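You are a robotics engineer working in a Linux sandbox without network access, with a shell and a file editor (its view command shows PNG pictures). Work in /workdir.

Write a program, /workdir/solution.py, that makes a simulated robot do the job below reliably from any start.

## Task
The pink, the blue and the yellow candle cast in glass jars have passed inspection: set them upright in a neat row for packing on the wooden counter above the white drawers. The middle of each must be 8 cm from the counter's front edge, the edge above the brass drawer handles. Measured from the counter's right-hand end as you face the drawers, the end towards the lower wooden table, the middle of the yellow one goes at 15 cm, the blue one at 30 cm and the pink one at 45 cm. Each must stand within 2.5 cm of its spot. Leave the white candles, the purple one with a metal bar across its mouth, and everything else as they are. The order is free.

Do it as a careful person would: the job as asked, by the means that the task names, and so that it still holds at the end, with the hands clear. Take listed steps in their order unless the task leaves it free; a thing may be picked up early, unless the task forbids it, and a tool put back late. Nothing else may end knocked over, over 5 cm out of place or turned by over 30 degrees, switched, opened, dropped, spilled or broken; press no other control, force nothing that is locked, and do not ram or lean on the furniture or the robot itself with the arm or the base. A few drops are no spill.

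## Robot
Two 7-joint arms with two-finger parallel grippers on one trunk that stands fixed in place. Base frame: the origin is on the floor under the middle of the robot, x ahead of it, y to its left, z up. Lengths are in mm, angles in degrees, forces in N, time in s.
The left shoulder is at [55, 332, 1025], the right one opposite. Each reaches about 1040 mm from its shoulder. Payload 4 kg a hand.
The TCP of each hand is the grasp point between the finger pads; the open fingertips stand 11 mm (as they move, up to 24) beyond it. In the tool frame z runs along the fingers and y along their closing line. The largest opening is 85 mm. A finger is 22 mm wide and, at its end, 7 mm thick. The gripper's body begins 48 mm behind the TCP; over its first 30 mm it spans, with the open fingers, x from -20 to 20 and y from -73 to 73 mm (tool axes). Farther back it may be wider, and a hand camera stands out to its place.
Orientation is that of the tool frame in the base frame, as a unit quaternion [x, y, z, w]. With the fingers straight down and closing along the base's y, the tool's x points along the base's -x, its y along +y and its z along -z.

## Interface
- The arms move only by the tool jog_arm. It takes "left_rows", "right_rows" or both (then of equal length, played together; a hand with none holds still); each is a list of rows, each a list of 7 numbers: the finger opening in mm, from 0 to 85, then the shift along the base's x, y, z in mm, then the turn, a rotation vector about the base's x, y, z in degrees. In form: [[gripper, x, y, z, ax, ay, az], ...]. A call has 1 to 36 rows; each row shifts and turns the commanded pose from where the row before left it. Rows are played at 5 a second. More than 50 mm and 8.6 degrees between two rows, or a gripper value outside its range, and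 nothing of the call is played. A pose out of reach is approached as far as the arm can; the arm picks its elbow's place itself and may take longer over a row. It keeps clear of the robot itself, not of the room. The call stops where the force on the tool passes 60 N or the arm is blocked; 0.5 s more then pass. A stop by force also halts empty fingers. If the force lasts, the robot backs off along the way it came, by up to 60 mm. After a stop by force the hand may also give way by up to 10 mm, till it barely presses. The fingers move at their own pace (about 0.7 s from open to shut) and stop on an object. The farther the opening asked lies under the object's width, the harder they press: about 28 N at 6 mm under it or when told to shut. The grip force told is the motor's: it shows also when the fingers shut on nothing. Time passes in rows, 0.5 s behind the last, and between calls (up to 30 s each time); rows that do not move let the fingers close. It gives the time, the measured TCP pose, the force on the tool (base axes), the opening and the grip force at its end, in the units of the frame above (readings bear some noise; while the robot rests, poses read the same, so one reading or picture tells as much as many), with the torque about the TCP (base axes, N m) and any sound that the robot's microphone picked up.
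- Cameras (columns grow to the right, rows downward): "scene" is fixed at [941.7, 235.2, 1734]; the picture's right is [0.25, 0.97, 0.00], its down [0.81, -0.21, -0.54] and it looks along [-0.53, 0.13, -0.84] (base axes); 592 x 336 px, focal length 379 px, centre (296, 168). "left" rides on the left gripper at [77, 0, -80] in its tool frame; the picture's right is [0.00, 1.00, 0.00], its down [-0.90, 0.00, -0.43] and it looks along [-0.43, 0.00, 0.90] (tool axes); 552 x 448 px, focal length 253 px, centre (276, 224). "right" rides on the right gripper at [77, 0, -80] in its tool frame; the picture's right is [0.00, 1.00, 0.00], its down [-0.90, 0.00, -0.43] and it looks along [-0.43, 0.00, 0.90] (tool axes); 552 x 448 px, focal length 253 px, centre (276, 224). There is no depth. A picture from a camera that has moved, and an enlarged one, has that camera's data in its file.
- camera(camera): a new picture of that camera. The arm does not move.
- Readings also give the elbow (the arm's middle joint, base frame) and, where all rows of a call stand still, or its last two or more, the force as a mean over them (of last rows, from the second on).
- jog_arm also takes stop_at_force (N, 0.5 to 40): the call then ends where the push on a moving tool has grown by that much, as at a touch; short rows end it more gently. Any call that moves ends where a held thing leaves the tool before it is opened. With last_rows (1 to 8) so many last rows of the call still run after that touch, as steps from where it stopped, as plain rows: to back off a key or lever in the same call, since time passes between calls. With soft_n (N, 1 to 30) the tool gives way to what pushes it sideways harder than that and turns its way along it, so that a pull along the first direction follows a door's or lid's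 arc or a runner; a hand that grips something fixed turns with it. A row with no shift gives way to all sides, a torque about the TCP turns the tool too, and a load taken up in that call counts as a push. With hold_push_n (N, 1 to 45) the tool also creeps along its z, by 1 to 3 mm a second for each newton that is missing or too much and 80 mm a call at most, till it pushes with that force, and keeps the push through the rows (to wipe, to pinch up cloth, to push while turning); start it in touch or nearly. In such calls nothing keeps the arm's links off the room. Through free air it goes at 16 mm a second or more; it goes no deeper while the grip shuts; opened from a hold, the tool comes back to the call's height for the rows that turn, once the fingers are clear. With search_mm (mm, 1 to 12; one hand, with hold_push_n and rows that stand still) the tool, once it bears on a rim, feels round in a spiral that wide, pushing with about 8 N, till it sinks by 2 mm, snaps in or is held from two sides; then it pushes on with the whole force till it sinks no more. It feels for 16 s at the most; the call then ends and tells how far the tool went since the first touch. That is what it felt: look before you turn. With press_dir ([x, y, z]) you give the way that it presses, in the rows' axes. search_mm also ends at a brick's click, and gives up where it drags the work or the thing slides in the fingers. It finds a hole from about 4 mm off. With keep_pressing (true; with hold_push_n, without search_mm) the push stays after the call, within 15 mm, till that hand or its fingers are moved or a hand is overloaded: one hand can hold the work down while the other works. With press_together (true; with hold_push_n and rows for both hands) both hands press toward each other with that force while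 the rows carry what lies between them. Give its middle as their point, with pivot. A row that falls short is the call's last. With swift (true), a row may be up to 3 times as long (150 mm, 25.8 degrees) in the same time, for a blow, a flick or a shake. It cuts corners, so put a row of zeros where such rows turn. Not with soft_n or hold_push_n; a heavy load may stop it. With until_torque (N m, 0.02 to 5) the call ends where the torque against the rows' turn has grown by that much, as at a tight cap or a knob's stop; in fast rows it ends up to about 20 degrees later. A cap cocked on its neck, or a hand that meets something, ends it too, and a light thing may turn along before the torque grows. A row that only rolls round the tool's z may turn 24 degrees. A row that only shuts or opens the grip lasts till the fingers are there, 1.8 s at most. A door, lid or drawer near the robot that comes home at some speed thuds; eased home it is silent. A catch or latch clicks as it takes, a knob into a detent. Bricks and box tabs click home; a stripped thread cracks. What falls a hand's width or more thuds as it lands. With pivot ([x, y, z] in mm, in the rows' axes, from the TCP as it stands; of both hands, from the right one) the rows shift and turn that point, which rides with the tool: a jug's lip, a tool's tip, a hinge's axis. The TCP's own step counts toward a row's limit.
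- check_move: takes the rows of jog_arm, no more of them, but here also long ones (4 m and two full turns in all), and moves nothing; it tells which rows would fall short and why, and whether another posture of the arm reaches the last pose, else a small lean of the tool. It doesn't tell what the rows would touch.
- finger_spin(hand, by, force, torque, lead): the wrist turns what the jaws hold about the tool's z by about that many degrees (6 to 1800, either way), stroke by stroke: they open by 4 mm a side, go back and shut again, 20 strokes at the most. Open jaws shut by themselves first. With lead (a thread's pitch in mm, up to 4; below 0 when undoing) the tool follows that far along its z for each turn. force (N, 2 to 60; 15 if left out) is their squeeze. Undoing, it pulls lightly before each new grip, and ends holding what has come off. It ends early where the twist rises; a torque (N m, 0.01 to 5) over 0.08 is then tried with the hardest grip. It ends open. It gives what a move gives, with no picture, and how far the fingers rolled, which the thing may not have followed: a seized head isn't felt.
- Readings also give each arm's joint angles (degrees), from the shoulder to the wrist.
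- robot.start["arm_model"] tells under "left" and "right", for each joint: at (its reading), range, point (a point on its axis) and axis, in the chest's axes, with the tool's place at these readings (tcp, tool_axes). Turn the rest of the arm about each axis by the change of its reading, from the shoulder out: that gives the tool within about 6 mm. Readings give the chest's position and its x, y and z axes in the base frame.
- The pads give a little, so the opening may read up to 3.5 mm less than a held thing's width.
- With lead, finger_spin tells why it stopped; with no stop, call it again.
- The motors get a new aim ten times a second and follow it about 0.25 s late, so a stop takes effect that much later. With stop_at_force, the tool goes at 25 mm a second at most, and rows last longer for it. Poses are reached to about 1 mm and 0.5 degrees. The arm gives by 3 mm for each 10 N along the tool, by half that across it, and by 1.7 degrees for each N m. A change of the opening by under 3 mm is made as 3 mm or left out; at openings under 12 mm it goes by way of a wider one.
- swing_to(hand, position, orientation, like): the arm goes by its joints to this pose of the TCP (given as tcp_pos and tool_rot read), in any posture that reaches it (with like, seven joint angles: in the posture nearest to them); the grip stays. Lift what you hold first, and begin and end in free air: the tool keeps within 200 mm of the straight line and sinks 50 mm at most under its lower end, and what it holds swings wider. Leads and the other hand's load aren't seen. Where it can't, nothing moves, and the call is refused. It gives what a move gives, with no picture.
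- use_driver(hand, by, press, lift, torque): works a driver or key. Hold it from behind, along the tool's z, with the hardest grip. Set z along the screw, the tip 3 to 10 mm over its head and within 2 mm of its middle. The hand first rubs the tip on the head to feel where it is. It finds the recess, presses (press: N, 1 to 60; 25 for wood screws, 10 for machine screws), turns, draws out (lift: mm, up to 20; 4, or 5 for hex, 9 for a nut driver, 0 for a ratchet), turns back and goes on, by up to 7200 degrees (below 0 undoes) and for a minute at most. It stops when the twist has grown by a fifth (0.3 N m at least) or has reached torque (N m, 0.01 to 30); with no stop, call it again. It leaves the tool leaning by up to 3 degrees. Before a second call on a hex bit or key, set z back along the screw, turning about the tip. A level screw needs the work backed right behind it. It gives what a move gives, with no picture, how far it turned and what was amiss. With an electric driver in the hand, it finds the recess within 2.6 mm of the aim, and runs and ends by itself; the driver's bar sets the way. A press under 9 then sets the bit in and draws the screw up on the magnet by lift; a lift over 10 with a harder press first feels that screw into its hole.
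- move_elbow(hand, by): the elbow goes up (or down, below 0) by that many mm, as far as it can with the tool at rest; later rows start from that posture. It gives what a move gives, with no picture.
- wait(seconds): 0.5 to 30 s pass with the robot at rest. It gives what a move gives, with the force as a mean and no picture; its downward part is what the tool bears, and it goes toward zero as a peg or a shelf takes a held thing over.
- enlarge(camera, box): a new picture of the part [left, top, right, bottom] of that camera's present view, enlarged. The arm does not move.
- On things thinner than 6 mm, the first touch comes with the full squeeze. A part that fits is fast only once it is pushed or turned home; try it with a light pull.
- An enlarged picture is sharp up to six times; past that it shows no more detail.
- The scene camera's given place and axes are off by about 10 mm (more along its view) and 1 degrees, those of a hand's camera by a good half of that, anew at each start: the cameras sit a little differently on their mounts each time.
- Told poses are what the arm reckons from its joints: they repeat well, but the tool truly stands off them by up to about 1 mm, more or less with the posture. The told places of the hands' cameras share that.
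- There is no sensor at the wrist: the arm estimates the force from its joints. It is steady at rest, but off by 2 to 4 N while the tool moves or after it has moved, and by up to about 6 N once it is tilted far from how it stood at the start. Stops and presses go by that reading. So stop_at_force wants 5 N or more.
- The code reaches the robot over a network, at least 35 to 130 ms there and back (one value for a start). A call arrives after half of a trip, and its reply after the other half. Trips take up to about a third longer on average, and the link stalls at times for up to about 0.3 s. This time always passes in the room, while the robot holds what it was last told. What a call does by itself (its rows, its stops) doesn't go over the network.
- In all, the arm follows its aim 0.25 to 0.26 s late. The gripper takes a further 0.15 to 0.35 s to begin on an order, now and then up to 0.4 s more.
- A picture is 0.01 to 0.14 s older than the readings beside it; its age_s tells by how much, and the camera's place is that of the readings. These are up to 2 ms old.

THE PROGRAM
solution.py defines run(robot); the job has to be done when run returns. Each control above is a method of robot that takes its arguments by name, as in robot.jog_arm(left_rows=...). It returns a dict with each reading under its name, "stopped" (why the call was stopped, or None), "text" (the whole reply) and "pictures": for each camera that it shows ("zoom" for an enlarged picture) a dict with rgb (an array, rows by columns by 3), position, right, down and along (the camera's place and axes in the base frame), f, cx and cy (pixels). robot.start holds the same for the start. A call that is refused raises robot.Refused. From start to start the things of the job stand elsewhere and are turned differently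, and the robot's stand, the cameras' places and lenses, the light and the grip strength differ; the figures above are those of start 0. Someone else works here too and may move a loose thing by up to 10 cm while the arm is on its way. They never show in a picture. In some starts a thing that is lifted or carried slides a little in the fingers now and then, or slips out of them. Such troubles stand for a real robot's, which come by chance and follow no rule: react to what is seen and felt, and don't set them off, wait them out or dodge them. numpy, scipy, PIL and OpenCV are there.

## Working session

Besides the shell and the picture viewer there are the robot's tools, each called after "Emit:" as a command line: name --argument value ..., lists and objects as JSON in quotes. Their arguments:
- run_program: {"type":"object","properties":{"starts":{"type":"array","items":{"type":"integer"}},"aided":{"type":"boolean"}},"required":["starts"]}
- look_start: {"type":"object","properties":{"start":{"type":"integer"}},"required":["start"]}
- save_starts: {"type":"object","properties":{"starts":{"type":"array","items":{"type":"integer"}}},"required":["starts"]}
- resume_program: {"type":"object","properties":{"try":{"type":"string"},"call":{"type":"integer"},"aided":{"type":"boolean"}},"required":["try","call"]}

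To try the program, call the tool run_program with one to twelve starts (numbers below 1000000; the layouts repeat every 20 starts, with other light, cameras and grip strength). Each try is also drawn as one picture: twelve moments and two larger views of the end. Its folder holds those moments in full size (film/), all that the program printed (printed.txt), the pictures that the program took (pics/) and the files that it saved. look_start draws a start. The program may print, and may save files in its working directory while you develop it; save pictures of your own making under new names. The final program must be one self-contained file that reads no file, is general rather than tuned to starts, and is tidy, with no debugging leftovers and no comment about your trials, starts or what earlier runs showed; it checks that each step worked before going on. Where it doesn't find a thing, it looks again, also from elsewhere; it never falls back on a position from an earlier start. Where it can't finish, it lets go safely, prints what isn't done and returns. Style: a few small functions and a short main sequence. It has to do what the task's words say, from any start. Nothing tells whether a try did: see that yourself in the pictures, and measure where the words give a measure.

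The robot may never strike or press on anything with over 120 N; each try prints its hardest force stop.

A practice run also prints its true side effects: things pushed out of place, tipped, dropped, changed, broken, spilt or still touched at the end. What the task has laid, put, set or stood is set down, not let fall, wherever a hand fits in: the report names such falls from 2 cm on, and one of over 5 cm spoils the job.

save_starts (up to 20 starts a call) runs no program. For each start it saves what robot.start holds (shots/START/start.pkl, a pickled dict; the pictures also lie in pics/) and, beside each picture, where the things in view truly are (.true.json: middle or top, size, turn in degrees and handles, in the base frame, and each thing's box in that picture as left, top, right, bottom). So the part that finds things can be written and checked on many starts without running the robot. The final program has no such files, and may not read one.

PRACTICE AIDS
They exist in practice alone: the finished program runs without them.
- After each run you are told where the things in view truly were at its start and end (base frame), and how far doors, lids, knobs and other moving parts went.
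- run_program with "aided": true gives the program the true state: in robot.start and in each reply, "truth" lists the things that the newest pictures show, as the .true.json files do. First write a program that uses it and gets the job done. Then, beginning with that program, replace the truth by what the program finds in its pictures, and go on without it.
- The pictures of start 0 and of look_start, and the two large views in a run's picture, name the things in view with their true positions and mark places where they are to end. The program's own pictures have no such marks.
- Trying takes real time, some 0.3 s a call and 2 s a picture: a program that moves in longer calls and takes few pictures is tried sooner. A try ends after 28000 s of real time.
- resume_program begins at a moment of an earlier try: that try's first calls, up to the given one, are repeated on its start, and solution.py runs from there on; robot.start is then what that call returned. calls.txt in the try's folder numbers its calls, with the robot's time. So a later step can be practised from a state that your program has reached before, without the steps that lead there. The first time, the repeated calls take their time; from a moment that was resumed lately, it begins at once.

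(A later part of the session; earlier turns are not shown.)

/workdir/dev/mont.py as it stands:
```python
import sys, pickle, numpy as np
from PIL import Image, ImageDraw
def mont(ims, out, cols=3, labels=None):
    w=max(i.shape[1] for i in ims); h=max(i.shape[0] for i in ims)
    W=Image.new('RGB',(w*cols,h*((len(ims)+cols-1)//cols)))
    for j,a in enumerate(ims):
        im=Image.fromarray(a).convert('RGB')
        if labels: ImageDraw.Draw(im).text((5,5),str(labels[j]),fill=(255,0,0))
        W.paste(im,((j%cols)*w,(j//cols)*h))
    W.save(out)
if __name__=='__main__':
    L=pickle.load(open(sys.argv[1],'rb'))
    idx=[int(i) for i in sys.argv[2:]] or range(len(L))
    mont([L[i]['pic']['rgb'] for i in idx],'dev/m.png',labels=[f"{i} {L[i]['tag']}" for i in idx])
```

Emit:
run_program --starts '[0,2,8,13]' --aided true

```text
start 0: the program ran to its end; ended at 30 s after 30 calls; force stops 0; side effects: none; picture: runs/004_start0/film.png
truly, at the start (base frame, mm): jar candle middle [670.0, 529.0, 939.0], turned -135.0 degrees; stock counter top [537.0, 495.0, 895.0], turned -135.0 degrees; jar candle middle [557.0, 614.0, 939.0], turned -135.0 degrees; jar candle middle [775.0, 368.0, 939.0], turned 98.0 degrees; pillar candle middle [508.0, 805.0, 954.0], turned -135.0 degrees
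truly, at the end (base frame, mm): jar candle middle [670.0, 529.0, 939.0], turned -135.0 degrees; jar candle middle [557.0, 614.0, 939.0], turned -135.0 degrees; jar candle middle [775.0, 368.0, 939.0], turned 98.0 degrees; candle tin lid middle [806.0, 594.0, 943.0], turned -135.0 degrees; candle tin middle [806.0, 594.0, 920.0], turned -135.0 degrees; fragrance bottle middle [969.0, 587.0, 944.0], turned -45.0 degrees; fragrance bottle middle [933.0, 637.0, 944.0], turned -45.0 degrees; empty candle jar middle [741.0, 727.0, 939.0], turned -135.0 degrees; top stock drawers stock drawer middle [606.0, 564.0, 779.0], slid to 0.0 (shut 0.0, open 475.0)
truly, parts that move: top stock drawers stock drawer slides from 0 (shut) to 475 (open) mm: 0 at the start, 0 to 0 on the way, 0 at the end; second stock drawers stock drawer slides from 0 (shut) to 475 (open) mm: 0 at the start, 0 to 0 on the way, 0 at the end
parked elbow uv -802.8152657412935 57.56287911640262
[[ 0.1  0.1 -0.4  0.3  0.4 -0.3  0.  -0.3 -0.3]
 [ 0.1  0.   3.   0.6  3.1 -0.1  1.3 -0.1  0. ]
 [ 0.   0.  -0.1  0.   0.4 -0.5  0.  -0.3  0. ]]

start 2: the program ran to its end; ended at 30 s after 30 calls; force stops 0; side effects: none; picture: runs/004_start2/film.png
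truly, at the start (base frame, mm): jar candle middle [452.0, -593.0, 939.0], turned 135.0 degrees; stock counter top [424.0, -467.0, 895.0], turned 135.0 degrees; jar candle middle [537.0, -480.0, 939.0], turned 135.0 degrees; jar candle middle [319.0, -691.0, 939.0], turned -45.0 degrees; candle tin lid middle [523.0, -735.0, 943.0], turned 135.0 degrees; candle tin middle [523.0, -735.0, 920.0], turned 135.0 degrees
truly, at the end (base frame, mm): jar candle middle [452.0, -593.0, 939.0], turned 135.0 degrees; stock counter top [424.0, -467.0, 895.0], turned 135.0 degrees; jar candle middle [537.0, -480.0, 939.0], turned 135.0 degrees; jar candle middle [319.0, -691.0, 939.0], turned -45.0 degrees; pillar candle middle [728.0, -431.0, 954.0], turned 135.0 degrees; empty candle jar middle [650.0, -664.0, 939.0], turned 135.0 degrees; empty candle jar middle [721.0, -593.0, 939.0], turned 135.0 degrees; candle tin lid middle [523.0, -735.0, 943.0], turned 135.0 degrees; candle tin middle [523.0, -735.0, 920.0], turned 135.0 degrees; top stock drawers stock drawer middle [493.0, -535.0, 779.0], slid to 0.0 (shut 0.0, open 475.0); empty candle jar middle [791.0, -523.0, 939.0], turned 135.0 degrees; pillar candle middle [735.0, -735.0, 954.0], turned 135.0 degrees; jar candle middle [805.0, -664.0, 939.0], turned 135.0 degrees; fragrance bottle cap middle [566.0, -863.0, 988.0], turned -135.0 degrees; pillar candle middle [876.0, -593.0, 954.0], turned 135.0 degrees; fragrance bottle middle [566.0, -863.0, 944.0], turned -135.0 degrees
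truly, parts that move: top stock drawers stock drawer slides from 0 (shut) to 475 (open) mm: 0 at the start, 0 to 0 on the way, 0 at the end; second stock drawers stock drawer slides from 0 (shut) to 475 (open) mm: 0 at the start, 0 to 0 on the way, 0 at the end
parked elbow uv -702.1232601003292 624.6625176280136
[[ 0.1  0.   0.6  0.5  0.   0.1  0.4  0.   0. ]
 [ 0.   0.   2.   0.1  2.5 -0.5  0.5 -0.7 -0.6]
 [-0.4 -0.4 -0.3 -0.1 -0.3  0.  -0.1 -0.2 -0.1]]

start 8: the program ran to its end; ended at 34 s after 30 calls; force stops 0; side effects: none; picture: runs/004_start8/film.png
truly, at the start (base frame, mm): jar candle middle [665.0, 523.0, 939.0], turned -135.0 degrees; stock counter top [537.0, 495.0, 895.0], turned -135.0 degrees; jar candle middle [552.0, 608.0, 939.0], turned -135.0 degrees; jar candle middle [728.0, 418.0, 939.0], turned 87.0 degrees; pillar candle middle [502.0, 799.0, 954.0], turned -135.0 degrees
truly, at the end (base frame, mm): jar candle middle [665.0, 523.0, 939.0], turned -135.0 degrees; stock counter top [537.0, 495.0, 895.0], turned -135.0 degrees; jar candle middle [552.0, 608.0, 939.0], turned -135.0 degrees; jar candle middle [728.0, 418.0, 939.0], turned 87.0 degrees; candle tin lid middle [806.0, 594.0, 943.0], turned -135.0 degrees; candle tin middle [806.0, 594.0, 920.0], turned -135.0 degrees; empty candle jar middle [735.0, 721.0, 939.0], turned -135.0 degrees; top stock drawers stock drawer middle [606.0, 564.0, 779.0], slid to 0.0 (shut 0.0, open 475.0); fragrance bottle middle [969.0, 587.0, 944.0], turned -45.0 degrees; fragrance bottle middle [933.0, 636.0, 944.0], turned -45.0 degrees; empty candle jar middle [665.0, 792.0, 939.0], turned -135.0 degrees; pillar candle middle [806.0, 806.0, 954.0], turned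 -135.0 degrees
truly, parts that move: top stock drawers stock drawer slides from 0 (shut) to 475 (open) mm: 0 at the start, 0 to 0 on the way, 0 at the end; second stock drawers stock drawer slides from 0 (shut) to 475 (open) mm: 0 at the start, 0 to 0 on the way, 0 at the end
parked elbow uv -801.896026925751 56.785061657097394
[[ 0.1  0.1 -0.2  0.2  0.2 -0.1  0.   0.   0. ]
 [ 0.   0.   2.7  0.   2.8  0.1  0.1  0.1  0.1]
 [ 0.2  0.1 -0.1 -0.4 -0.7 -0.7 -0.6 -0.7 -0.7]]

start 13: the program ran to its end; ended at 33 s after 30 calls; force stops 0; side effects: none; picture: runs/004_start13/film.png
truly, at the start (base frame, mm): jar candle middle [760.0, -24.0, 939.0], turned -180.0 degrees; stock counter top [680.0, 20.0, 895.0], turned -180.0 degrees; jar candle middle [740.0, 116.0, 939.0], turned -180.0 degrees; jar candle middle [624.0, -251.0, 939.0], turned -115.0 degrees
truly, at the end (base frame, mm): jar candle middle [760.0, -24.0, 939.0], turned -180.0 degrees; stock counter top [680.0, 20.0, 895.0], turned -180.0 degrees; jar candle middle [740.0, 116.0, 939.0], turned -180.0 degrees; jar candle middle [624.0, -251.0, 939.0], turned -115.0 degrees; candle tin lid middle [940.0, -100.0, 943.0], turned 180.0 degrees; candle tin middle [940.0, -100.0, 920.0], turned -180.0 degrees; empty candle jar middle [950.0, 66.0, 939.0], turned -180.0 degrees; top stock drawers stock drawer middle [777.0, 20.0, 779.0], slid to 0.0 (shut 0.0, open 475.0); empty candle jar middle [950.0, 166.0, 939.0], turned -180.0 degrees; fragrance bottle cap middle [1060.0, -160.0, 988.0], turned -90.0 degrees; pillar candle middle [840.0, 286.0, 954.0], turned -180.0 degrees; pillar candle middle [1060.0, 76.0, 954.0], turned -180.0 degrees; fragrance bottle middle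 [1060.0, -160.0, 944.0], turned -90.0 degrees; fragrance bottle middle [1050.0, -220.0, 944.0], turned -90.0 degrees; empty candle jar middle [950.0, 266.0, 939.0], turned -180.0 degrees; jar candle middle [1060.0, 176.0, 939.0], turned -180.0 degrees
truly, parts that move: top stock drawers stock drawer slides from 0 (shut) to 475 (open) mm: 0 at the start, 0 to 0 on the way, 0 at the end; second stock drawers stock drawer slides from 0 (shut) to 475 (open) mm: 0 at the start, 0 to 0 on the way, 0 at the end
parked elbow uv -541.8999999999999 649.9000000000001
[[ 0.3  0.3  0.1  0.5  0.2  0.6 -0.3  0.5  0.5]
 [-0.8 -0.8  1.7 -0.8  1.7 -1.   0.3 -0.7 -0.6]
 [ 0.3  0.4  0.2 -0.1  0.3  0.1  0.1  0.5  0.2]]
```

```bash
cd /workdir; python3 - <<'EOF'
import sys,pickle; sys.path.insert(0,'dev')
from mont import mont
ims=[];lab=[]
for s in (0,2,8,13):
    L=pickle.load(open(f'runs/004_start{s}/log.pkl','rb'))
    for i in (1,2,6): ims.append(L[i]['pic']['rgb']); lab.append(f"{s} {L[i]['tag']}")
mont(ims,'dev/m.png',3,lab)
EOF
```

```text
(no output)
```

View /workdir/dev/m.png

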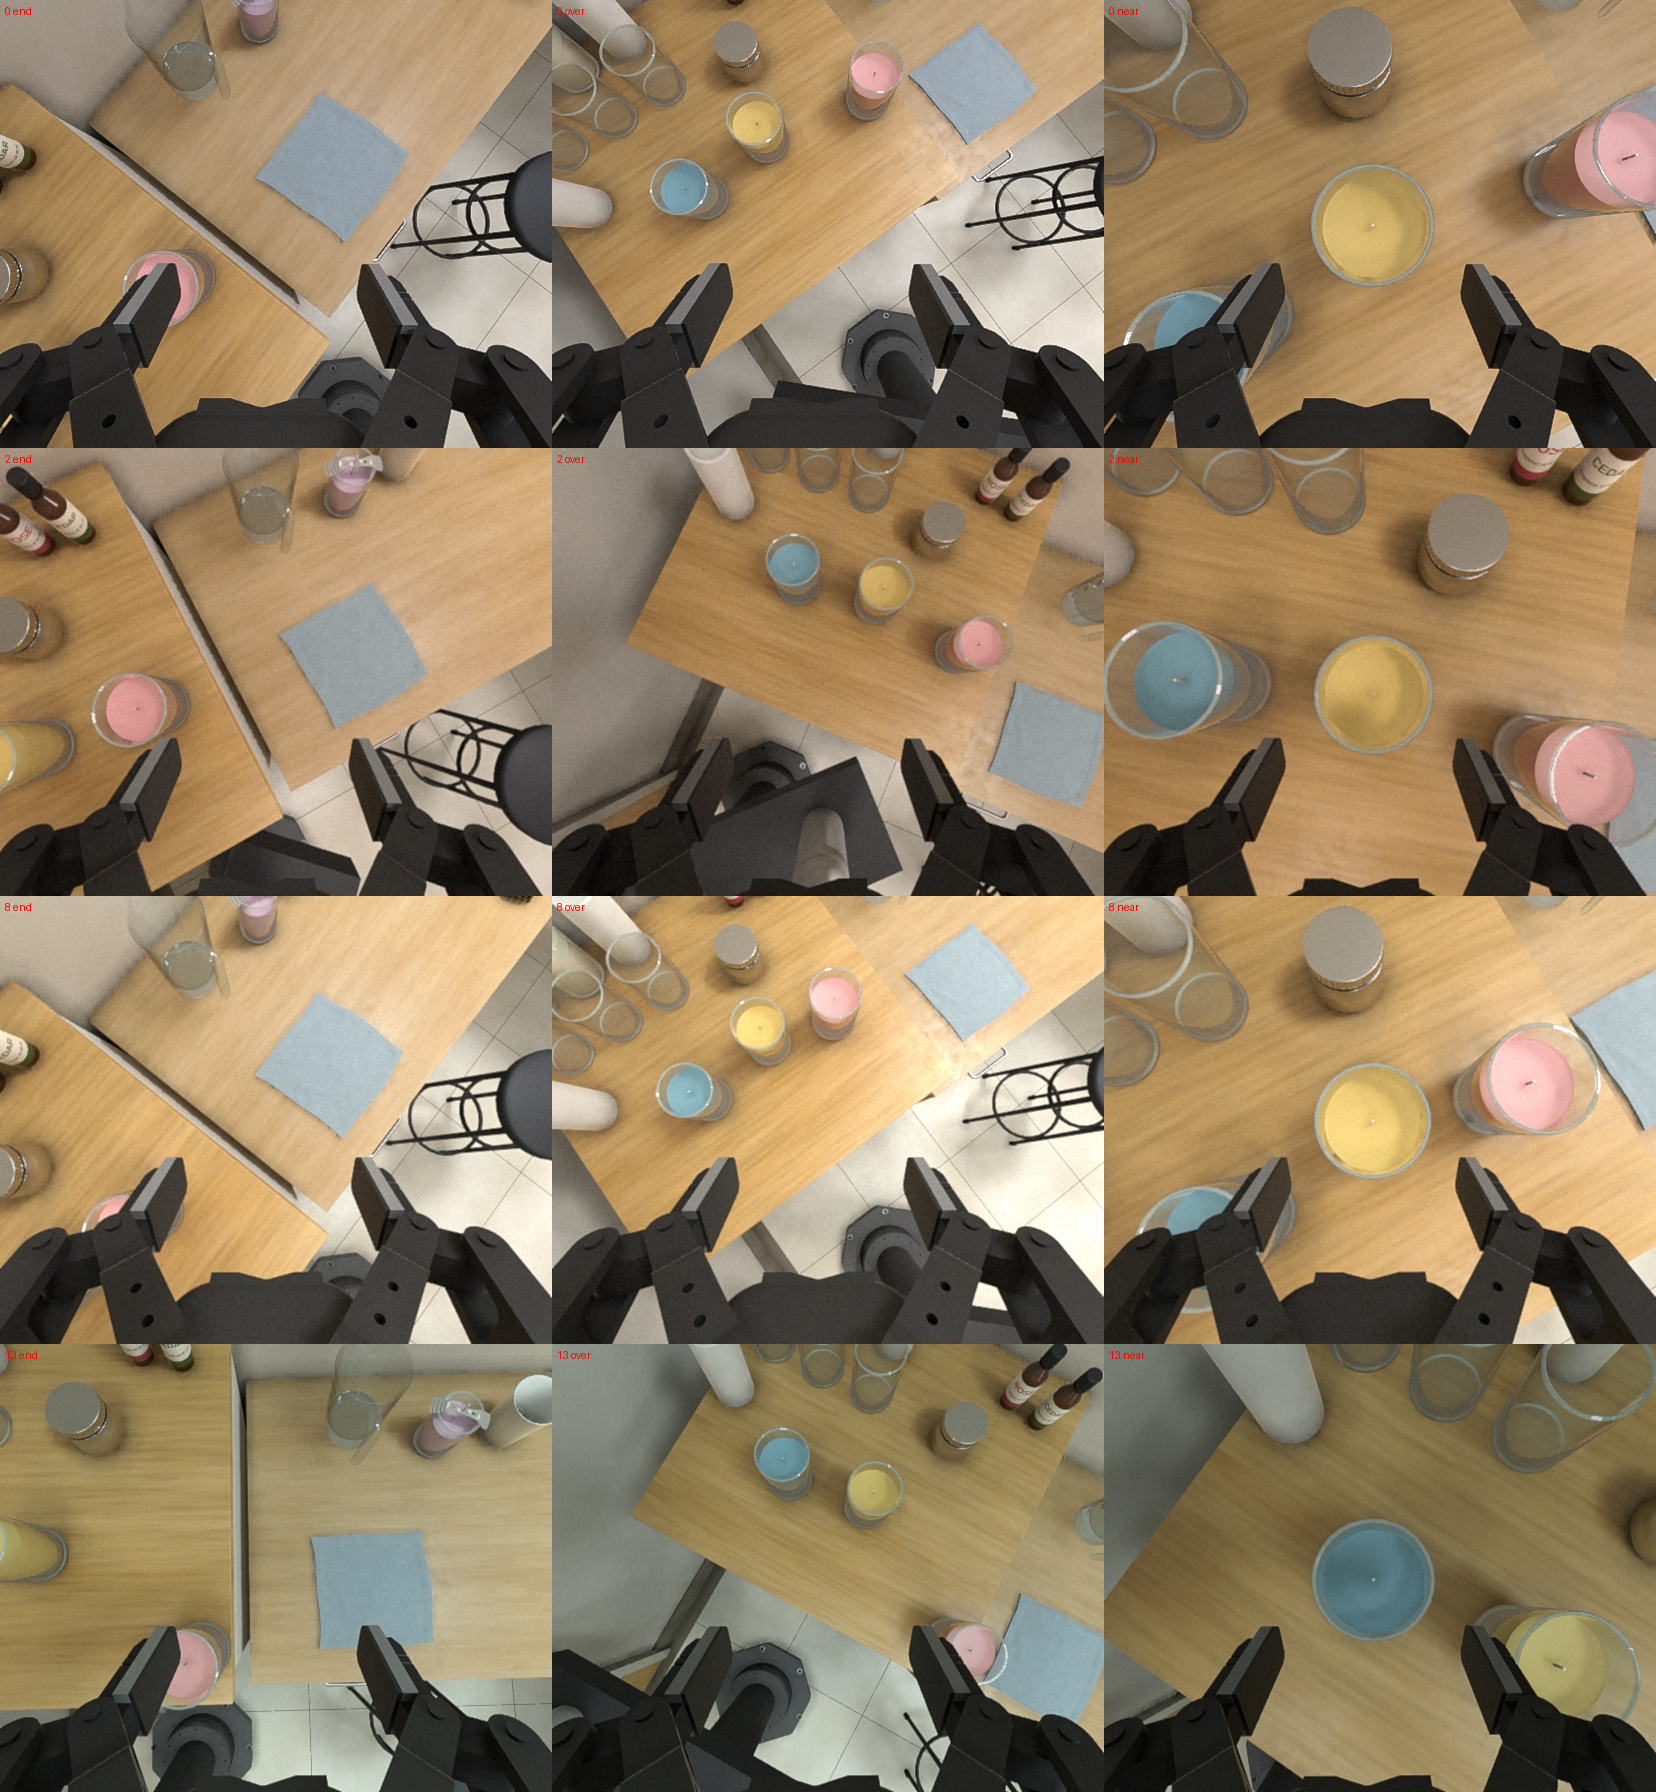

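Emit:
run_program --starts '[23,24,25,27,29,30,35,36,42,48]' --aided true

```text
start 23: the program ran to its end; ended at 30 s after 30 calls; force stops 0; side effects: none; picture: runs/005_start23/film.png
truly, at the start (base frame, mm): jar candle middle [843.0, 0.0, 939.0], turned 180.0 degrees; stock counter top [730.0, 70.0, 895.0], turned 180.0 degrees; jar candle middle [823.0, 140.0, 939.0], turned 180.0 degrees; jar candle middle [810.0, -149.0, 939.0], turned 114.0 degrees
truly, at the end (base frame, mm): jar candle middle [843.0, 0.0, 939.0], turned 180.0 degrees; stock counter top [730.0, 70.0, 895.0], turned 180.0 degrees; jar candle middle [823.0, 140.0, 939.0], turned 180.0 degrees; jar candle middle [810.0, -149.0, 939.0], turned 114.0 degrees; candle tin lid middle [990.0, -50.0, 943.0], turned 180.0 degrees; candle tin middle [990.0, -50.0, 920.0], turned 180.0 degrees; empty candle jar middle [1033.0, 90.0, 939.0], turned 180.0 degrees; top stock drawers stock drawer middle [827.0, 70.0, 779.0], slid to 0.0 (shut 0.0, open 475.0); fragrance bottle cap middle [1110.0, -110.0, 988.0], turned -90.0 degrees; fragrance bottle cap middle [1100.0, -170.0, 988.0], turned -90.0 degrees; empty candle jar middle [1033.0, 190.0, 939.0], turned 180.0 degrees; fragrance bottle middle [1110.0, -110.0, 944.0], turned -90.0 degrees; fragrance bottle middle [1100.0, -170.0, 944.0], turned -90.0 degrees; pillar candle middle [923.0, 310.0, 954.0], turned 180.0 degrees; pillar candle middle [1143.0, 100.0, 954.0], turned 180.0 degrees; empty candle jar middle [1033.0, 290.0, 939.0], turned 180.0 degrees
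truly, parts that move: top stock drawers stock drawer slides from 0 (shut) to 475 (open) mm: 0 at the start, 0 to 0 on the way, 0 at the end; second stock drawers stock drawer slides from 0 (shut) to 475 (open) mm: 0 at the start, 0 to 0 on the way, 0 at the end
parked elbow uv -593.0000000000001 598.0999999999999
[[ 0.1  0.1  0.4  0.4  0.8  0.7  0.3  0.6  0.5]
 [ 0.4  0.4  3.2  1.2  3.7  0.5  1.6  0.6  0.6]
 [-0.3 -0.1  0.  -0.1  0.8 -0.6 -0.2  0.3  0.2]]

start 24: the program ran to its end; ended at 34 s after 30 calls; force stops 0; side effects: none; picture: runs/005_start24/film.png
truly, at the start (base frame, mm): jar candle middle [862.0, -50.0, 939.0], turned 180.0 degrees; stock counter top [730.0, 20.0, 895.0], turned 180.0 degrees; jar candle middle [842.0, 90.0, 939.0], turned 180.0 degrees; jar candle middle [694.0, -244.0, 939.0], turned -16.0 degrees
truly, at the end (base frame, mm): jar candle middle [862.0, -50.0, 939.0], turned 180.0 degrees; stock counter top [730.0, 20.0, 895.0], turned 180.0 degrees; jar candle middle [842.0, 90.0, 939.0], turned 180.0 degrees; jar candle middle [694.0, -244.0, 939.0], turned -16.0 degrees; candle tin lid middle [990.0, -100.0, 943.0], turned 180.0 degrees; candle tin middle [990.0, -100.0, 920.0], turned 180.0 degrees; empty candle jar middle [1052.0, 40.0, 939.0], turned 180.0 degrees; fragrance bottle cap middle [1110.0, -160.0, 988.0], turned -90.0 degrees; top stock drawers stock drawer middle [827.0, 20.0, 779.0], slid to 0.0 (shut 0.0, open 475.0); fragrance bottle cap middle [1100.0, -220.0, 988.0], turned -90.0 degrees; fragrance bottle middle [1110.0, -160.0, 944.0], turned -90.0 degrees; empty candle jar middle [1052.0, 140.0, 939.0], turned 180.0 degrees; fragrance bottle middle [1100.0, -220.0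, 944.0], turned -90.0 degrees; pillar candle middle [942.0, 260.0, 954.0], turned 180.0 degrees; pillar candle middle [1162.0, 50.0, 954.0], turned 180.0 degrees; empty candle jar middle [1052.0, 240.0, 939.0], turned 180.0 degrees
truly, parts that move: top stock drawers stock drawer slides from 0 (shut) to 475 (open) mm: 0 at the start, 0 to 0 on the way, 0 at the end; second stock drawers stock drawer slides from 0 (shut) to 475 (open) mm: 0 at the start, 0 to 0 on the way, 0 at the end
parked elbow uv -604.1000000000001 608.9999999999999
[[ 0.   0.  -0.3 -0.1  0.1  0.  -0.3  0.   0. ]
 [ 0.4  0.4  3.5  1.   3.4  0.7  1.5  0.3  0.4]
 [ 0.1  0.1 -0.1  0.2  0.6  0.   0.2  0.4  0.2]]

start 25: the program ran to its end; ended at 30 s after 30 calls; force stops 0; side effects: none; picture: runs/005_start25/film.png
truly, at the start (base frame, mm): jar candle middle [760.0, -101.0, 939.0], turned -180.0 degrees; stock counter top [680.0, 20.0, 895.0], turned -180.0 degrees; jar candle middle [740.0, 39.0, 939.0], turned -180.0 degrees; jar candle middle [638.0, -235.0, 939.0], turned -90.0 degrees; pillar candle middle [840.0, 209.0, 954.0], turned -180.0 degrees
truly, at the end (base frame, mm): jar candle middle [760.0, -101.0, 939.0], turned -180.0 degrees; stock counter top [680.0, 20.0, 895.0], turned -180.0 degrees; jar candle middle [740.0, 39.0, 939.0], turned -180.0 degrees; jar candle middle [638.0, -235.0, 939.0], turned -90.0 degrees; candle tin lid middle [940.0, -100.0, 943.0], turned 180.0 degrees; candle tin middle [940.0, -100.0, 920.0], turned -180.0 degrees; empty candle jar middle [950.0, -11.0, 939.0], turned -180.0 degrees; empty candle jar middle [950.0, 89.0, 939.0], turned -180.0 degrees; top stock drawers stock drawer middle [777.0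, 20.0, 779.0], slid to 0.0 (shut 0.0, open 475.0); fragrance bottle cap middle [1060.0, -160.0, 988.0], turned -90.0 degrees; fragrance bottle cap middle [1050.0, -220.0, 988.0], turned -90.0 degrees; pillar candle middle [840.0, 209.0, 954.0], turned -180.0 degrees; fragrance bottle middle [1060.0, -160.0, 944.0], turned -90.0 degrees; fragrance bottle middle [1050.0, -220.0, 944.0], turned -90.0 degrees; pillar candle middle [1060.0, -1.0, 954.0], turned -180.0 degrees; empty candle jar middle [950.0, 189.0, 939.0], turned -180.0 degrees
truly, parts that move: top stock drawers stock drawer slides from 0 (shut) to 475 (open) mm: 0 at the start, 0 to 0 on the way, 0 at the end; second stock drawers stock drawer slides from 0 (shut) to 475 (open) mm: 0 at the start, 0 to 0 on the way, 0 at the end
parked elbow uv -555.9999999999999 586.9000000000001
[[ 0.   0.1  0.6  0.2  0.3  0.4  0.6  0.2  0.2]
 [-0.1 -0.1  3.3  0.5  3.6  1.1  1.6  0.6  0.6]
 [-0.1 -0.2  0.1 -0.2 -0.3 -0.6 -0.3 -0.6 -0.4]]

start 27: the program ran to its end; ended at 30 s after 30 calls; force stops 0; side effects: none; picture: runs/005_start27/film.png
truly, at the start (base frame, mm): jar candle middle [810.0, -77.0, 939.0], turned 180.0 degrees; stock counter top [730.0, 20.0, 895.0], turned 180.0 degrees; jar candle middle [790.0, 63.0, 939.0], turned 180.0 degrees; jar candle middle [777.0, -202.0, 939.0], turned -102.0 degrees
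truly, at the end (base frame, mm): jar candle middle [810.0, -77.0, 939.0], turned 180.0 degrees; stock counter top [730.0, 20.0, 895.0], turned 180.0 degrees; jar candle middle [790.0, 63.0, 939.0], turned 180.0 degrees; jar candle middle [777.0, -202.0, 939.0], turned -102.0 degrees; candle tin lid middle [990.0, -100.0, 943.0], turned 180.0 degrees; candle tin middle [990.0, -100.0, 920.0], turned 180.0 degrees; empty candle jar middle [1000.0, 13.0, 939.0], turned 180.0 degrees; top stock drawers stock drawer middle [827.0, 20.0, 779.0], slid to 0.0 (shut 0.0, open 475.0); empty candle jar middle [1000.0, 113.0, 939.0], turned 180.0 degrees; fragrance bottle cap middle [1100.0, -220.0, 988.0], turned -90.0 degrees; pillar candle middle [890.0, 233.0, 954.0], turned 180.0 degrees; fragrance bottle middle [1110.0, -160.0, 944.0], turned -90.0 degrees; pillar candle middle [1110.0, 23.0, 954.0], turned 180.0 degrees; fragrance bottle middle [1100.0, -220.0, 944.0], turned -90.0 degrees; empty candle jar middle [1000.0, 213.0, 939.0], turned 180.0 degrees; jar candle middle [1110.0, 123.0, 939.0], turned 180.0 degrees
truly, parts that move: top stock drawers stock drawer slides from 0 (shut) to 475 (open) mm: 0 at the start, 0 to 0 on the way, 0 at the end; second stock drawers stock drawer slides from 0 (shut) to 475 (open) mm: 0 at the start, 0 to 0 on the way, 0 at the end
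parked elbow uv -594.0000000000001 648.1999999999999
[[ 0.1  0.1  0.3  0.   0.4  0.2  0.3  0.3  0.3]
 [ 0.2  0.2  2.6  0.4  2.9  0.   0.2  0.2  0.2]
 [-0.1 -0.1  0.1  0.2  0.3  0.2  0.1  0.   0.1]]

start 29: the program ran to its end; ended at 29 s after 30 calls; force stops 0; side effects: none; picture: runs/005_start29/film.png
truly, at the start (base frame, mm): jar candle middle [730.0, -50.0, 939.0], turned 180.0 degrees; stock counter top [680.0, 20.0, 895.0], turned 180.0 degrees; jar candle middle [710.0, 90.0, 939.0], turned 180.0 degrees; jar candle middle [747.0, -192.0, 939.0], turned 163.0 degrees; pillar candle middle [810.0, 260.0, 954.0], turned 180.0 degrees
truly, at the end (base frame, mm): jar candle middle [730.0, -50.0, 939.0], turned 180.0 degrees; stock counter top [680.0, 20.0, 895.0], turned 180.0 degrees; jar candle middle [710.0, 90.0, 939.0], turned 180.0 degrees; jar candle middle [747.0, -192.0, 939.0], turned 163.0 degrees; candle tin lid middle [940.0, -100.0, 943.0], turned 180.0 degrees; candle tin middle [940.0, -100.0, 920.0], turned 180.0 degrees; fragrance bottle cap middle [1050.0, -220.0, 988.0], turned -90.0 degrees; empty candle jar middle [920.0, 40.0, 939.0], turned 180.0 degrees; fragrance bottle cap middle [1060.0, -160.0, 988.0], turned -90.0 degrees; fragrance bottle middle [1050.0, -220.0, 944.0], turned -90.0 degrees; fragrance bottle middle [1060.0, -160.0, 944.0], turned -90.0 degrees; top stock drawers stock drawer middle [777.0, 20.0, 779.0], slid to 0.0 (shut 0.0, open 475.0); pillar candle middle [1030.0, 50.0, 954.0], turned 180.0 degrees; empty candle jar middle [920.0, 140.0, 939.0], turned 180.0 degrees
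truly, parts that move: top stock drawers stock drawer slides from 0 (shut) to 475 (open) mm: 0 at the start, 0 to 0 on the way, 0 at the end; second stock drawers stock drawer slides from 0 (shut) to 475 (open) mm: 0 at the start, 0 to 0 on the way, 0 at the end
parked elbow uv -552.0000000000001 620.0999999999999
[[ 0.2  0.2  0.6 -0.5  0.   0.3  0.2  0.2  0.2]
 [-0.2 -0.2  2.9 -0.1  2.9 -0.1  1.6  0.2  0.3]
 [-0.1 -0.1  0.2  0.7 -0.1 -0.7 -0.1 -0.2 -0.1]]

start 30: the program ran to its end; ended at 30 s after 30 calls; force stops 0; side effects: none; picture: runs/005_start30/film.png
truly, at the start (base frame, mm): jar candle middle [758.0, -50.0, 939.0], turned -180.0 degrees; stock counter top [630.0, 20.0, 895.0], turned -180.0 degrees; jar candle middle [738.0, 90.0, 939.0], turned -180.0 degrees; jar candle middle [735.0, -238.0, 939.0], turned 5.0 degrees
truly, at the end (base frame, mm): jar candle middle [758.0, -50.0, 939.0], turned -180.0 degrees; stock counter top [630.0, 20.0, 895.0], turned -180.0 degrees; jar candle middle [738.0, 90.0, 939.0], turned -180.0 degrees; jar candle middle [735.0, -238.0, 939.0], turned 5.0 degrees; candle tin lid middle [890.0, -100.0, 943.0], turned 180.0 degrees; candle tin middle [890.0, -100.0, 920.0], turned -180.0 degrees; empty candle jar middle [948.0, 40.0, 939.0], turned -180.0 degrees; fragrance bottle cap middle [1010.0, -160.0, 988.0], turned -90.0 degrees; top stock drawers stock drawer middle [727.0, 20.0, 779.0], slid to 0.0 (shut 0.0, open 475.0); fragrance bottle cap middle [1000.0, -220.0, 988.0], turned -90.0 degrees; fragrance bottle middle [1010.0, -160.0, 944.0], turned -90.0 degrees; empty candle jar middle [948.0, 140.0, 939.0], turned -180.0 degrees; fragrance bottle middle [1000.0, -220.0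, 944.0], turned -90.0 degrees; pillar candle middle [838.0, 260.0, 954.0], turned -180.0 degrees; pillar candle middle [1058.0, 50.0, 954.0], turned -180.0 degrees; empty candle jar middle [948.0, 240.0, 939.0], turned -180.0 degrees
truly, parts that move: top stock drawers stock drawer slides from 0 (shut) to 475 (open) mm: 0 at the start, 0 to 0 on the way, 0 at the end; second stock drawers stock drawer slides from 0 (shut) to 475 (open) mm: 0 at the start, 0 to 0 on the way, 0 at the end
parked elbow uv -496.0 642.0000000000001
[[ 0.4  0.4  0.6  0.   0.  -0.2  0.7  0.   0.1]
 [-0.3 -0.3  1.9 -0.9  2.  -0.9  0.4 -1.1 -1. ]
 [-0.2 -0.1 -0.4 -0.2 -1.3 -0.1 -0.1 -0.1 -0.1]]

start 35: the program ran to its end; ended at 32 s after 30 calls; force stops 0; side effects: none; picture: runs/005_start35/film.png
truly, at the start (base frame, mm): jar candle middle [710.0, -8.0, 939.0], turned -180.0 degrees; stock counter top [630.0, 20.0, 895.0], turned -180.0 degrees; jar candle middle [690.0, 132.0, 939.0], turned -180.0 degrees; jar candle middle [620.0, -249.0, 939.0], turned -178.0 degrees; pillar candle middle [790.0, 302.0, 954.0], turned -180.0 degrees
truly, at the end (base frame, mm): jar candle middle [710.0, -8.0, 939.0], turned -180.0 degrees; stock counter top [630.0, 20.0, 895.0], turned -180.0 degrees; jar candle middle [690.0, 132.0, 939.0], turned -180.0 degrees; jar candle middle [665.0, -206.0, 939.0], turned 180.0 degrees; candle tin lid middle [890.0, -100.0, 943.0], turned 180.0 degrees; candle tin middle [890.0, -100.0, 920.0], turned -180.0 degrees; empty candle jar middle [900.0, 82.0, 939.0], turned -180.0 degrees; top stock drawers stock drawer middle [727.0, 20.0, 779.0], slid to 0.0 (shut 0.0, open 475.0); empty candle jar middle [900.0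, 182.0, 939.0], turned -180.0 degrees; pillar candle middle [790.0, 302.0, 954.0], turned -180.0 degrees; fragrance bottle cap middle [1010.0, -160.0, 988.0], turned -90.0 degrees; pillar candle middle [1010.0, 92.0, 954.0], turned -180.0 degrees; fragrance bottle cap middle [1000.0, -220.0, 988.0], turned -90.0 degrees; fragrance bottle middle [1010.0, -160.0, 944.0], turned -90.0 degrees; fragrance bottle middle [1000.0, -220.0, 944.0], turned -90.0 degrees; empty candle jar middle [900.0, 282.0, 939.0], turned -180.0 degrees
truly, parts that move: top stock drawers stock drawer slides from 0 (shut) to 475 (open) mm: 0 at the start, 0 to 0 on the way, 0 at the end; second stock drawers stock drawer slides from 0 (shut) to 475 (open) mm: 0 at the start, 0 to 0 on the way, 0 at the end
parked elbow uv -505.1 599.9000000000001
[[ 0.4  0.4  1.4  0.3  1.   1.   1.   0.9  0.9]
 [-0.3 -0.3  2.5 -0.6  2.2 -0.6  0.8 -0.7 -0.5]
 [-0.1 -0.1  0.8  0.2  0.6  0.1  0.6  0.3  0.6]]

start 36: the program ran to its end; ended at 30 s after 30 calls; force stops 0; side effects: none; picture: runs/005_start36/film.png
truly, at the start (base frame, mm): jar candle middle [757.0, 0.0, 939.0], turned 180.0 degrees; stock counter top [630.0, 70.0, 895.0], turned 180.0 degrees; jar candle middle [737.0, 140.0, 939.0], turned 180.0 degrees; jar candle middle [576.0, -193.0, 939.0], turned -113.0 degrees
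truly, at the end (base frame, mm): jar candle middle [757.0, 0.0, 939.0], turned 180.0 degrees; stock counter top [630.0, 70.0, 895.0], turned 180.0 degrees; jar candle middle [737.0, 140.0, 939.0], turned 180.0 degrees; jar candle middle [642.0, -162.0, 939.0], turned -118.0 degrees; candle tin lid middle [890.0, -50.0, 943.0], turned 180.0 degrees; candle tin middle [890.0, -50.0, 920.0], turned 180.0 degrees; empty candle jar middle [947.0, 90.0, 939.0], turned 180.0 degrees; fragrance bottle cap middle [1010.0, -110.0, 988.0], turned -90.0 degrees; top stock drawers stock drawer middle [727.0, 70.0, 779.0], slid to 0.0 (shut 0.0, open 475.0); fragrance bottle cap middle [1000.0, -170.0, 988.0], turned -90.0 degrees; fragrance bottle middle [1010.0, -110.0, 944.0], turned -90.0 degrees; empty candle jar middle [947.0, 190.0, 939.0], turned 180.0 degrees; fragrance bottle middle [1000.0, -170.0, 944.0], turned -90.0 degrees; pillar candle middle [837.0, 310.0, 954.0], turned 180.0 degrees; pillar candle middle [1057.0, 100.0, 954.0], turned 180.0 degrees; empty candle jar middle [947.0, 290.0, 939.0], turned 180.0 degrees
truly, parts that move: top stock drawers stock drawer slides from 0 (shut) to 475 (open) mm: 0 at the start, 0 to 0 on the way, 0 at the end; second stock drawers stock drawer slides from 0 (shut) to 475 (open) mm: 0 at the start, 0 to 0 on the way, 0 at the end
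parked elbow uv -506.0 537.7999999999998
[[ 0.1  0.1 -0.4 -0.1 -0.7 -0.4 -0.4 -0.4 -0.4]
 [-0.2 -0.2  2.9 -0.5  2.7  0.9  0.9  0.9  0.9]
 [ 0.2  0.2  0.6  0.1  0.4  0.2  0.4  0.3  0.3]]

start 42: the program ran to its end; ended at 29 s after 30 calls; force stops 0; side effects: none; picture: runs/005_start42/film.png
truly, at the start (base frame, mm): jar candle middle [452.0, -593.0, 939.0], turned 135.0 degrees; stock counter top [424.0, -467.0, 895.0], turned 135.0 degrees; jar candle middle [537.0, -480.0, 939.0], turned 135.0 degrees; jar candle middle [319.0, -691.0, 939.0], turned -45.0 degrees; candle tin lid middle [523.0, -735.0, 943.0], turned 135.0 degrees; candle tin middle [523.0, -735.0, 920.0], turned 135.0 degrees; empty candle jar middle [650.0, -664.0, 939.0], turned 135.0 degrees; top stock drawers stock drawer middle [493.0, -535.0, 779.0], slid to 0.0 (shut 0.0, open 475.0); pillar candle middle [728.0, -431.0, 954.0], turned 135.0 degrees; empty candle jar middle [721.0, -593.0, 939.0], turned 135.0 degrees; fragrance bottle cap middle [566.0, -863.0, 988.0], turned -135.0 degrees; fragrance bottle cap middle [516.0, -898.0, 988.0], turned -135.0 degrees
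truly, at the end (base frame, mm): jar candle middle [452.0, -593.0, 939.0], turned 135.0 degrees; stock counter top [424.0, -467.0, 895.0], turned 135.0 degrees; jar candle middle [537.0, -480.0, 939.0], turned 135.0 degrees; jar candle middle [319.0, -691.0, 939.0], turned -45.0 degrees; pillar candle middle [728.0, -431.0, 954.0], turned 135.0 degrees; empty candle jar middle [650.0, -664.0, 939.0], turned 135.0 degrees; empty candle jar middle [721.0, -593.0, 939.0], turned 135.0 degrees; candle tin lid middle [523.0, -735.0, 943.0], turned 135.0 degrees; candle tin middle [523.0, -735.0, 920.0], turned 135.0 degrees; top stock drawers stock drawer middle [493.0, -535.0, 779.0], slid to 0.0 (shut 0.0, open 475.0); empty candle jar middle [791.0, -523.0, 939.0], turned 135.0 degrees; pillar candle middle [735.0, -735.0, 954.0], turned 135.0 degrees; jar candle middle [805.0, -664.0, 939.0], turned 135.0 degrees; fragrance bottle cap middle [566.0, -863.0, 988.0], turned -135.0 degrees; fragrance bottle middle [566.0, -863.0, 944.0], turned -135.0 degrees; fragrance bottle cap middle [516.0, -898.0, 988.0], turned -135.0 degrees
truly, parts that move: top stock drawers stock drawer slides from 0 (shut) to 475 (open) mm: 0 at the start, 0 to 0 on the way, 0 at the end; second stock drawers stock drawer slides from 0 (shut) to 475 (open) mm: 0 at the start, 0 to 0 on the way, 0 at the end
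parked elbow uv -703.1132095939904 622.8240399969286
[[ 0.1  0.1  0.2 -0.2  0.   0.1  0.2  0.   0.1]
 [ 0.1  0.1  3.8 -0.1  3.7  0.2  1.8  0.4  0.6]
 [-0.3 -0.3 -0.6 -0.4 -0.3 -0.4 -0.5 -0.1 -0.3]]

start 48: the program ran to its end; ended at 31 s after 30 calls; force stops 0; side effects: none; picture: runs/005_start48/film.png
truly, at the start (base frame, mm): jar candle middle [665.0, 523.0, 939.0], turned -135.0 degrees; stock counter top [537.0, 495.0, 895.0], turned -135.0 degrees; jar candle middle [552.0, 608.0, 939.0], turned -135.0 degrees; jar candle middle [728.0, 418.0, 939.0], turned 87.0 degrees
truly, at the end (base frame, mm): jar candle middle [665.0, 523.0, 939.0], turned -135.0 degrees; stock counter top [537.0, 495.0, 895.0], turned -135.0 degrees; jar candle middle [552.0, 608.0, 939.0], turned -135.0 degrees; jar candle middle [728.0, 418.0, 939.0], turned 87.0 degrees; candle tin lid middle [806.0, 594.0, 943.0], turned -135.0 degrees; candle tin middle [806.0, 594.0, 920.0], turned -135.0 degrees; empty candle jar middle [735.0, 721.0, 939.0], turned -135.0 degrees; top stock drawers stock drawer middle [606.0, 564.0, 779.0], slid to 0.0 (shut 0.0, open 475.0); fragrance bottle middle [969.0, 587.0, 944.0], turned -45.0 degrees; fragrance bottle middle [933.0, 636.0, 944.0], turned -45.0 degrees; empty candle jar middle [665.0, 792.0, 939.0], turned -135.0 degrees; pillar candle middle [806.0, 806.0, 954.0], turned -135.0 degrees
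truly, parts that move: top stock drawers stock drawer slides from 0 (shut) to 475 (open) mm: 0 at the start, 0 to 0 on the way, 0 at the end; second stock drawers stock drawer slides from 0 (shut) to 475 (open) mm: 0 at the start, 0 to 0 on the way, 0 at the end
parked elbow uv -801.2596308226831 57.562879116402584
[[ 0.1  0.1  0.5  0.   0.4  0.1  0.6  0.1  0.1]
 [-0.1 -0.1  2.9  0.2  2.3  0.1  0.6 -0.2 -0.2]
 [ 0.1  0.1  0.  -0.2 -0.4 -0.4 -0.3 -0.3 -0.3]]
```

Emit:
save_starts --starts '[100,101,102,103,104,105,106,107,108,109,110,111,112,113,114,115,116,117,118,119]'

```text
shots/100: start.pkl, pics/000_scene.true.json, pics/000_right.true.json, pics/000_left.true.json
shots/101: start.pkl, pics/000_scene.true.json, pics/000_right.true.json, pics/000_left.true.json
shots/102: start.pkl, pics/000_scene.true.json, pics/000_right.true.json, pics/000_left.true.json
shots/103: start.pkl, pics/000_scene.true.json, pics/000_right.true.json, pics/000_left.true.json
shots/104: start.pkl, pics/000_scene.true.json, pics/000_right.true.json, pics/000_left.true.json
shots/105: start.pkl, pics/000_scene.true.json, pics/000_right.true.json, pics/000_left.true.json
shots/106: start.pkl, pics/000_scene.true.json, pics/000_right.true.json, pics/000_left.true.json
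shots/107: start.pkl, pics/000_scene.true.json, pics/000_right.true.json, pics/000_left.true.json
shots/108: start.pkl, pics/000_scene.true.json, pics/000_right.true.json, pics/000_left.true.json
shots/109: start.pkl, pics/000_scene.true.json, pics/000_right.true.json, pics/000_left.true.json
shots/110: start.pkl, pics/000_scene.true.json, pics/000_right.true.json, pics/000_left.true.json
shots/111: start.pkl, pics/000_scene.true.json, pics/000_right.true.json, pics/000_left.true.json
shots/112: start.pkl, pics/000_scene.true.json, pics/000_right.true.json, pics/000_left.true.json
shots/113: start.pkl, pics/000_scene.true.json, pics/000_right.true.json, pics/000_left.true.json
shots/114: start.pkl, pics/000_scene.true.json, pics/000_right.true.json, pics/000_left.true.json
shots/115: start.pkl, pics/000_scene.true.json, pics/000_right.true.json, pics/000_left.true.json
shots/116: start.pkl, pics/000_scene.true.json, pics/000_right.true.json, pics/000_left.true.json
shots/117: start.pkl, pics/000_scene.true.json, pics/000_right.true.json, pics/000_left.true.json
shots/118: start.pkl, pics/000_scene.true.json, pics/000_right.true.json, pics/000_left.true.json
shots/119: start.pkl, pics/000_scene.true.json, pics/000_right.true.json, pics/000_left.true.json
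```

Emit:
save_starts --starts '[120,121,122,123,124,125,126,127,128,129,130,131,132,133,134,135,136,137,138,139]'

```text
shots/120: start.pkl, pics/000_scene.true.json, pics/000_right.true.json, pics/000_left.true.json
shots/121: start.pkl, pics/000_scene.true.json, pics/000_right.true.json, pics/000_left.true.json
shots/122: start.pkl, pics/000_scene.true.json, pics/000_right.true.json, pics/000_left.true.json
shots/123: start.pkl, pics/000_scene.true.json, pics/000_right.true.json, pics/000_left.true.json
shots/124: start.pkl, pics/000_scene.true.json, pics/000_right.true.json, pics/000_left.true.json
shots/125: start.pkl, pics/000_scene.true.json, pics/000_right.true.json, pics/000_left.true.json
shots/126: start.pkl, pics/000_scene.true.json, pics/000_right.true.json, pics/000_left.true.json
shots/127: start.pkl, pics/000_scene.true.json, pics/000_right.true.json, pics/000_left.true.json
shots/128: start.pkl, pics/000_scene.true.json, pics/000_right.true.json, pics/000_left.true.json
shots/129: start.pkl, pics/000_scene.true.json, pics/000_right.true.json, pics/000_left.true.json
shots/130: start.pkl, pics/000_scene.true.json, pics/000_right.true.json, pics/000_left.true.json
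shots/131: start.pkl, pics/000_scene.true.json, pics/000_right.true.json, pics/000_left.true.json
shots/132: start.pkl, pics/000_scene.true.json, pics/000_right.true.json, pics/000_left.true.json
shots/133: start.pkl, pics/000_scene.true.json, pics/000_right.true.json, pics/000_left.true.json
shots/134: start.pkl, pics/000_scene.true.json, pics/000_right.true.json, pics/000_left.true.json
shots/135: start.pkl, pics/000_scene.true.json, pics/000_right.true.json, pics/000_left.true.json
shots/136: start.pkl, pics/000_scene.true.json, pics/000_right.true.json, pics/000_left.true.json
shots/137: start.pkl, pics/000_scene.true.json, pics/000_right.true.json, pics/000_left.true.json
shots/138: start.pkl, pics/000_scene.true.json, pics/000_right.true.json, pics/000_left.true.json
shots/139: start.pkl, pics/000_scene.true.json, pics/000_right.true.json, pics/000_left.true.json
```

```bash
cd /workdir; cat > dev/data.py <<'EOF'
import glob, pickle, json, re, numpy as np, cv2
def frame(c):
    yaw=np.radians(c['yaw']); inw=-np.array([np.cos(yaw),np.sin(yaw),0]); lf=np.array([-inw[1],inw[0],0])
    return np.array(c['top'])-130*inw-310*lf, inw, lf
def label(jars,O,lf):
    js=sorted(jars,key=lambda j:(np.array(j)-O)@lf)
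    return dict(zip(['pink','yellow','blue'],map(np.array,js)))
def scenes():
    for d in sorted(glob.glob('shots/*'),key=lambda s:int(s[6:])):
        st=pickle.load(open(d+'/start.pkl','rb')); T=json.load(open(d+'/pics/000_scene.true.json'))['things']
        O,inw,lf=frame([t for t in T if t['name']=='stock counter'][0])
        yield dict(start=int(d[6:]),tag='scene',pic=st['pictures']['scene'],O=O,inw=inw,lf=lf,true=label([t['centre'] for t in T if t['name']=='jar candle'],O,lf),st=st)
def runs():
    for f in sorted(glob.glob('runs/00[45]_*/log.pkl')):
        L=pickle.load(open(f,'rb')); s=int(re.search(r'start(\d+)',f).group(1))
        a=np.radians(L[0]['az0']); inw=np.array([np.cos(a),np.sin(a),0]); lf=np.array([-inw[1],inw[0],0])
        true=label(L[0]['jars'],L[0]['O'],lf)
        for e in L:
            now=[np.array(t['centre']) for t in e['truth'] if t['name']=='jar candle']
            true=dict(true)
            for k,p in true.items():
                c=[q for q in now if np.linalg.norm(q-p)<110]
                if c: true[k]=min(c,key=lambda q:np.linalg.norm(q-p))
            e.update(start=s,inw=inw,lf=lf,true=true)
        yield L
def proj(pic,P):
    d=np.asarray(P,float)-pic['position']; z=d@pic['along']
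    return np.stack([pic['cx']+pic['f']*(d@pic['right'])/z,pic['cy']+pic['f']*(d@pic['down'])/z],-1)
EOF
python3 - <<'EOF'
import sys; sys.path.insert(0,'/workdir/dev')
from data import *
from mont import mont
ims=[];lab=[]
for L in runs():
    e=L[4]; a=e['pic']['rgb']
    ims.append(cv2.resize(a[245:345,130:420],None,fx=2,fy=2,interpolation=cv2.INTER_NEAREST)); lab.append(e['start'])
mont(ims[:12],'dev/m.png',3,lab)
ims=[]
for L in runs():
    for e in (L[4],L[6],L[8]):
        u,v=proj(e['pic'],e['jar']+[0,0,44]).astype(int)
        ims.append(e['pic']['rgb'][v-85:v+85,u-85:u+85])
mont(ims,'dev/m2.png',9)
EOF
```

```text
(no output)
```

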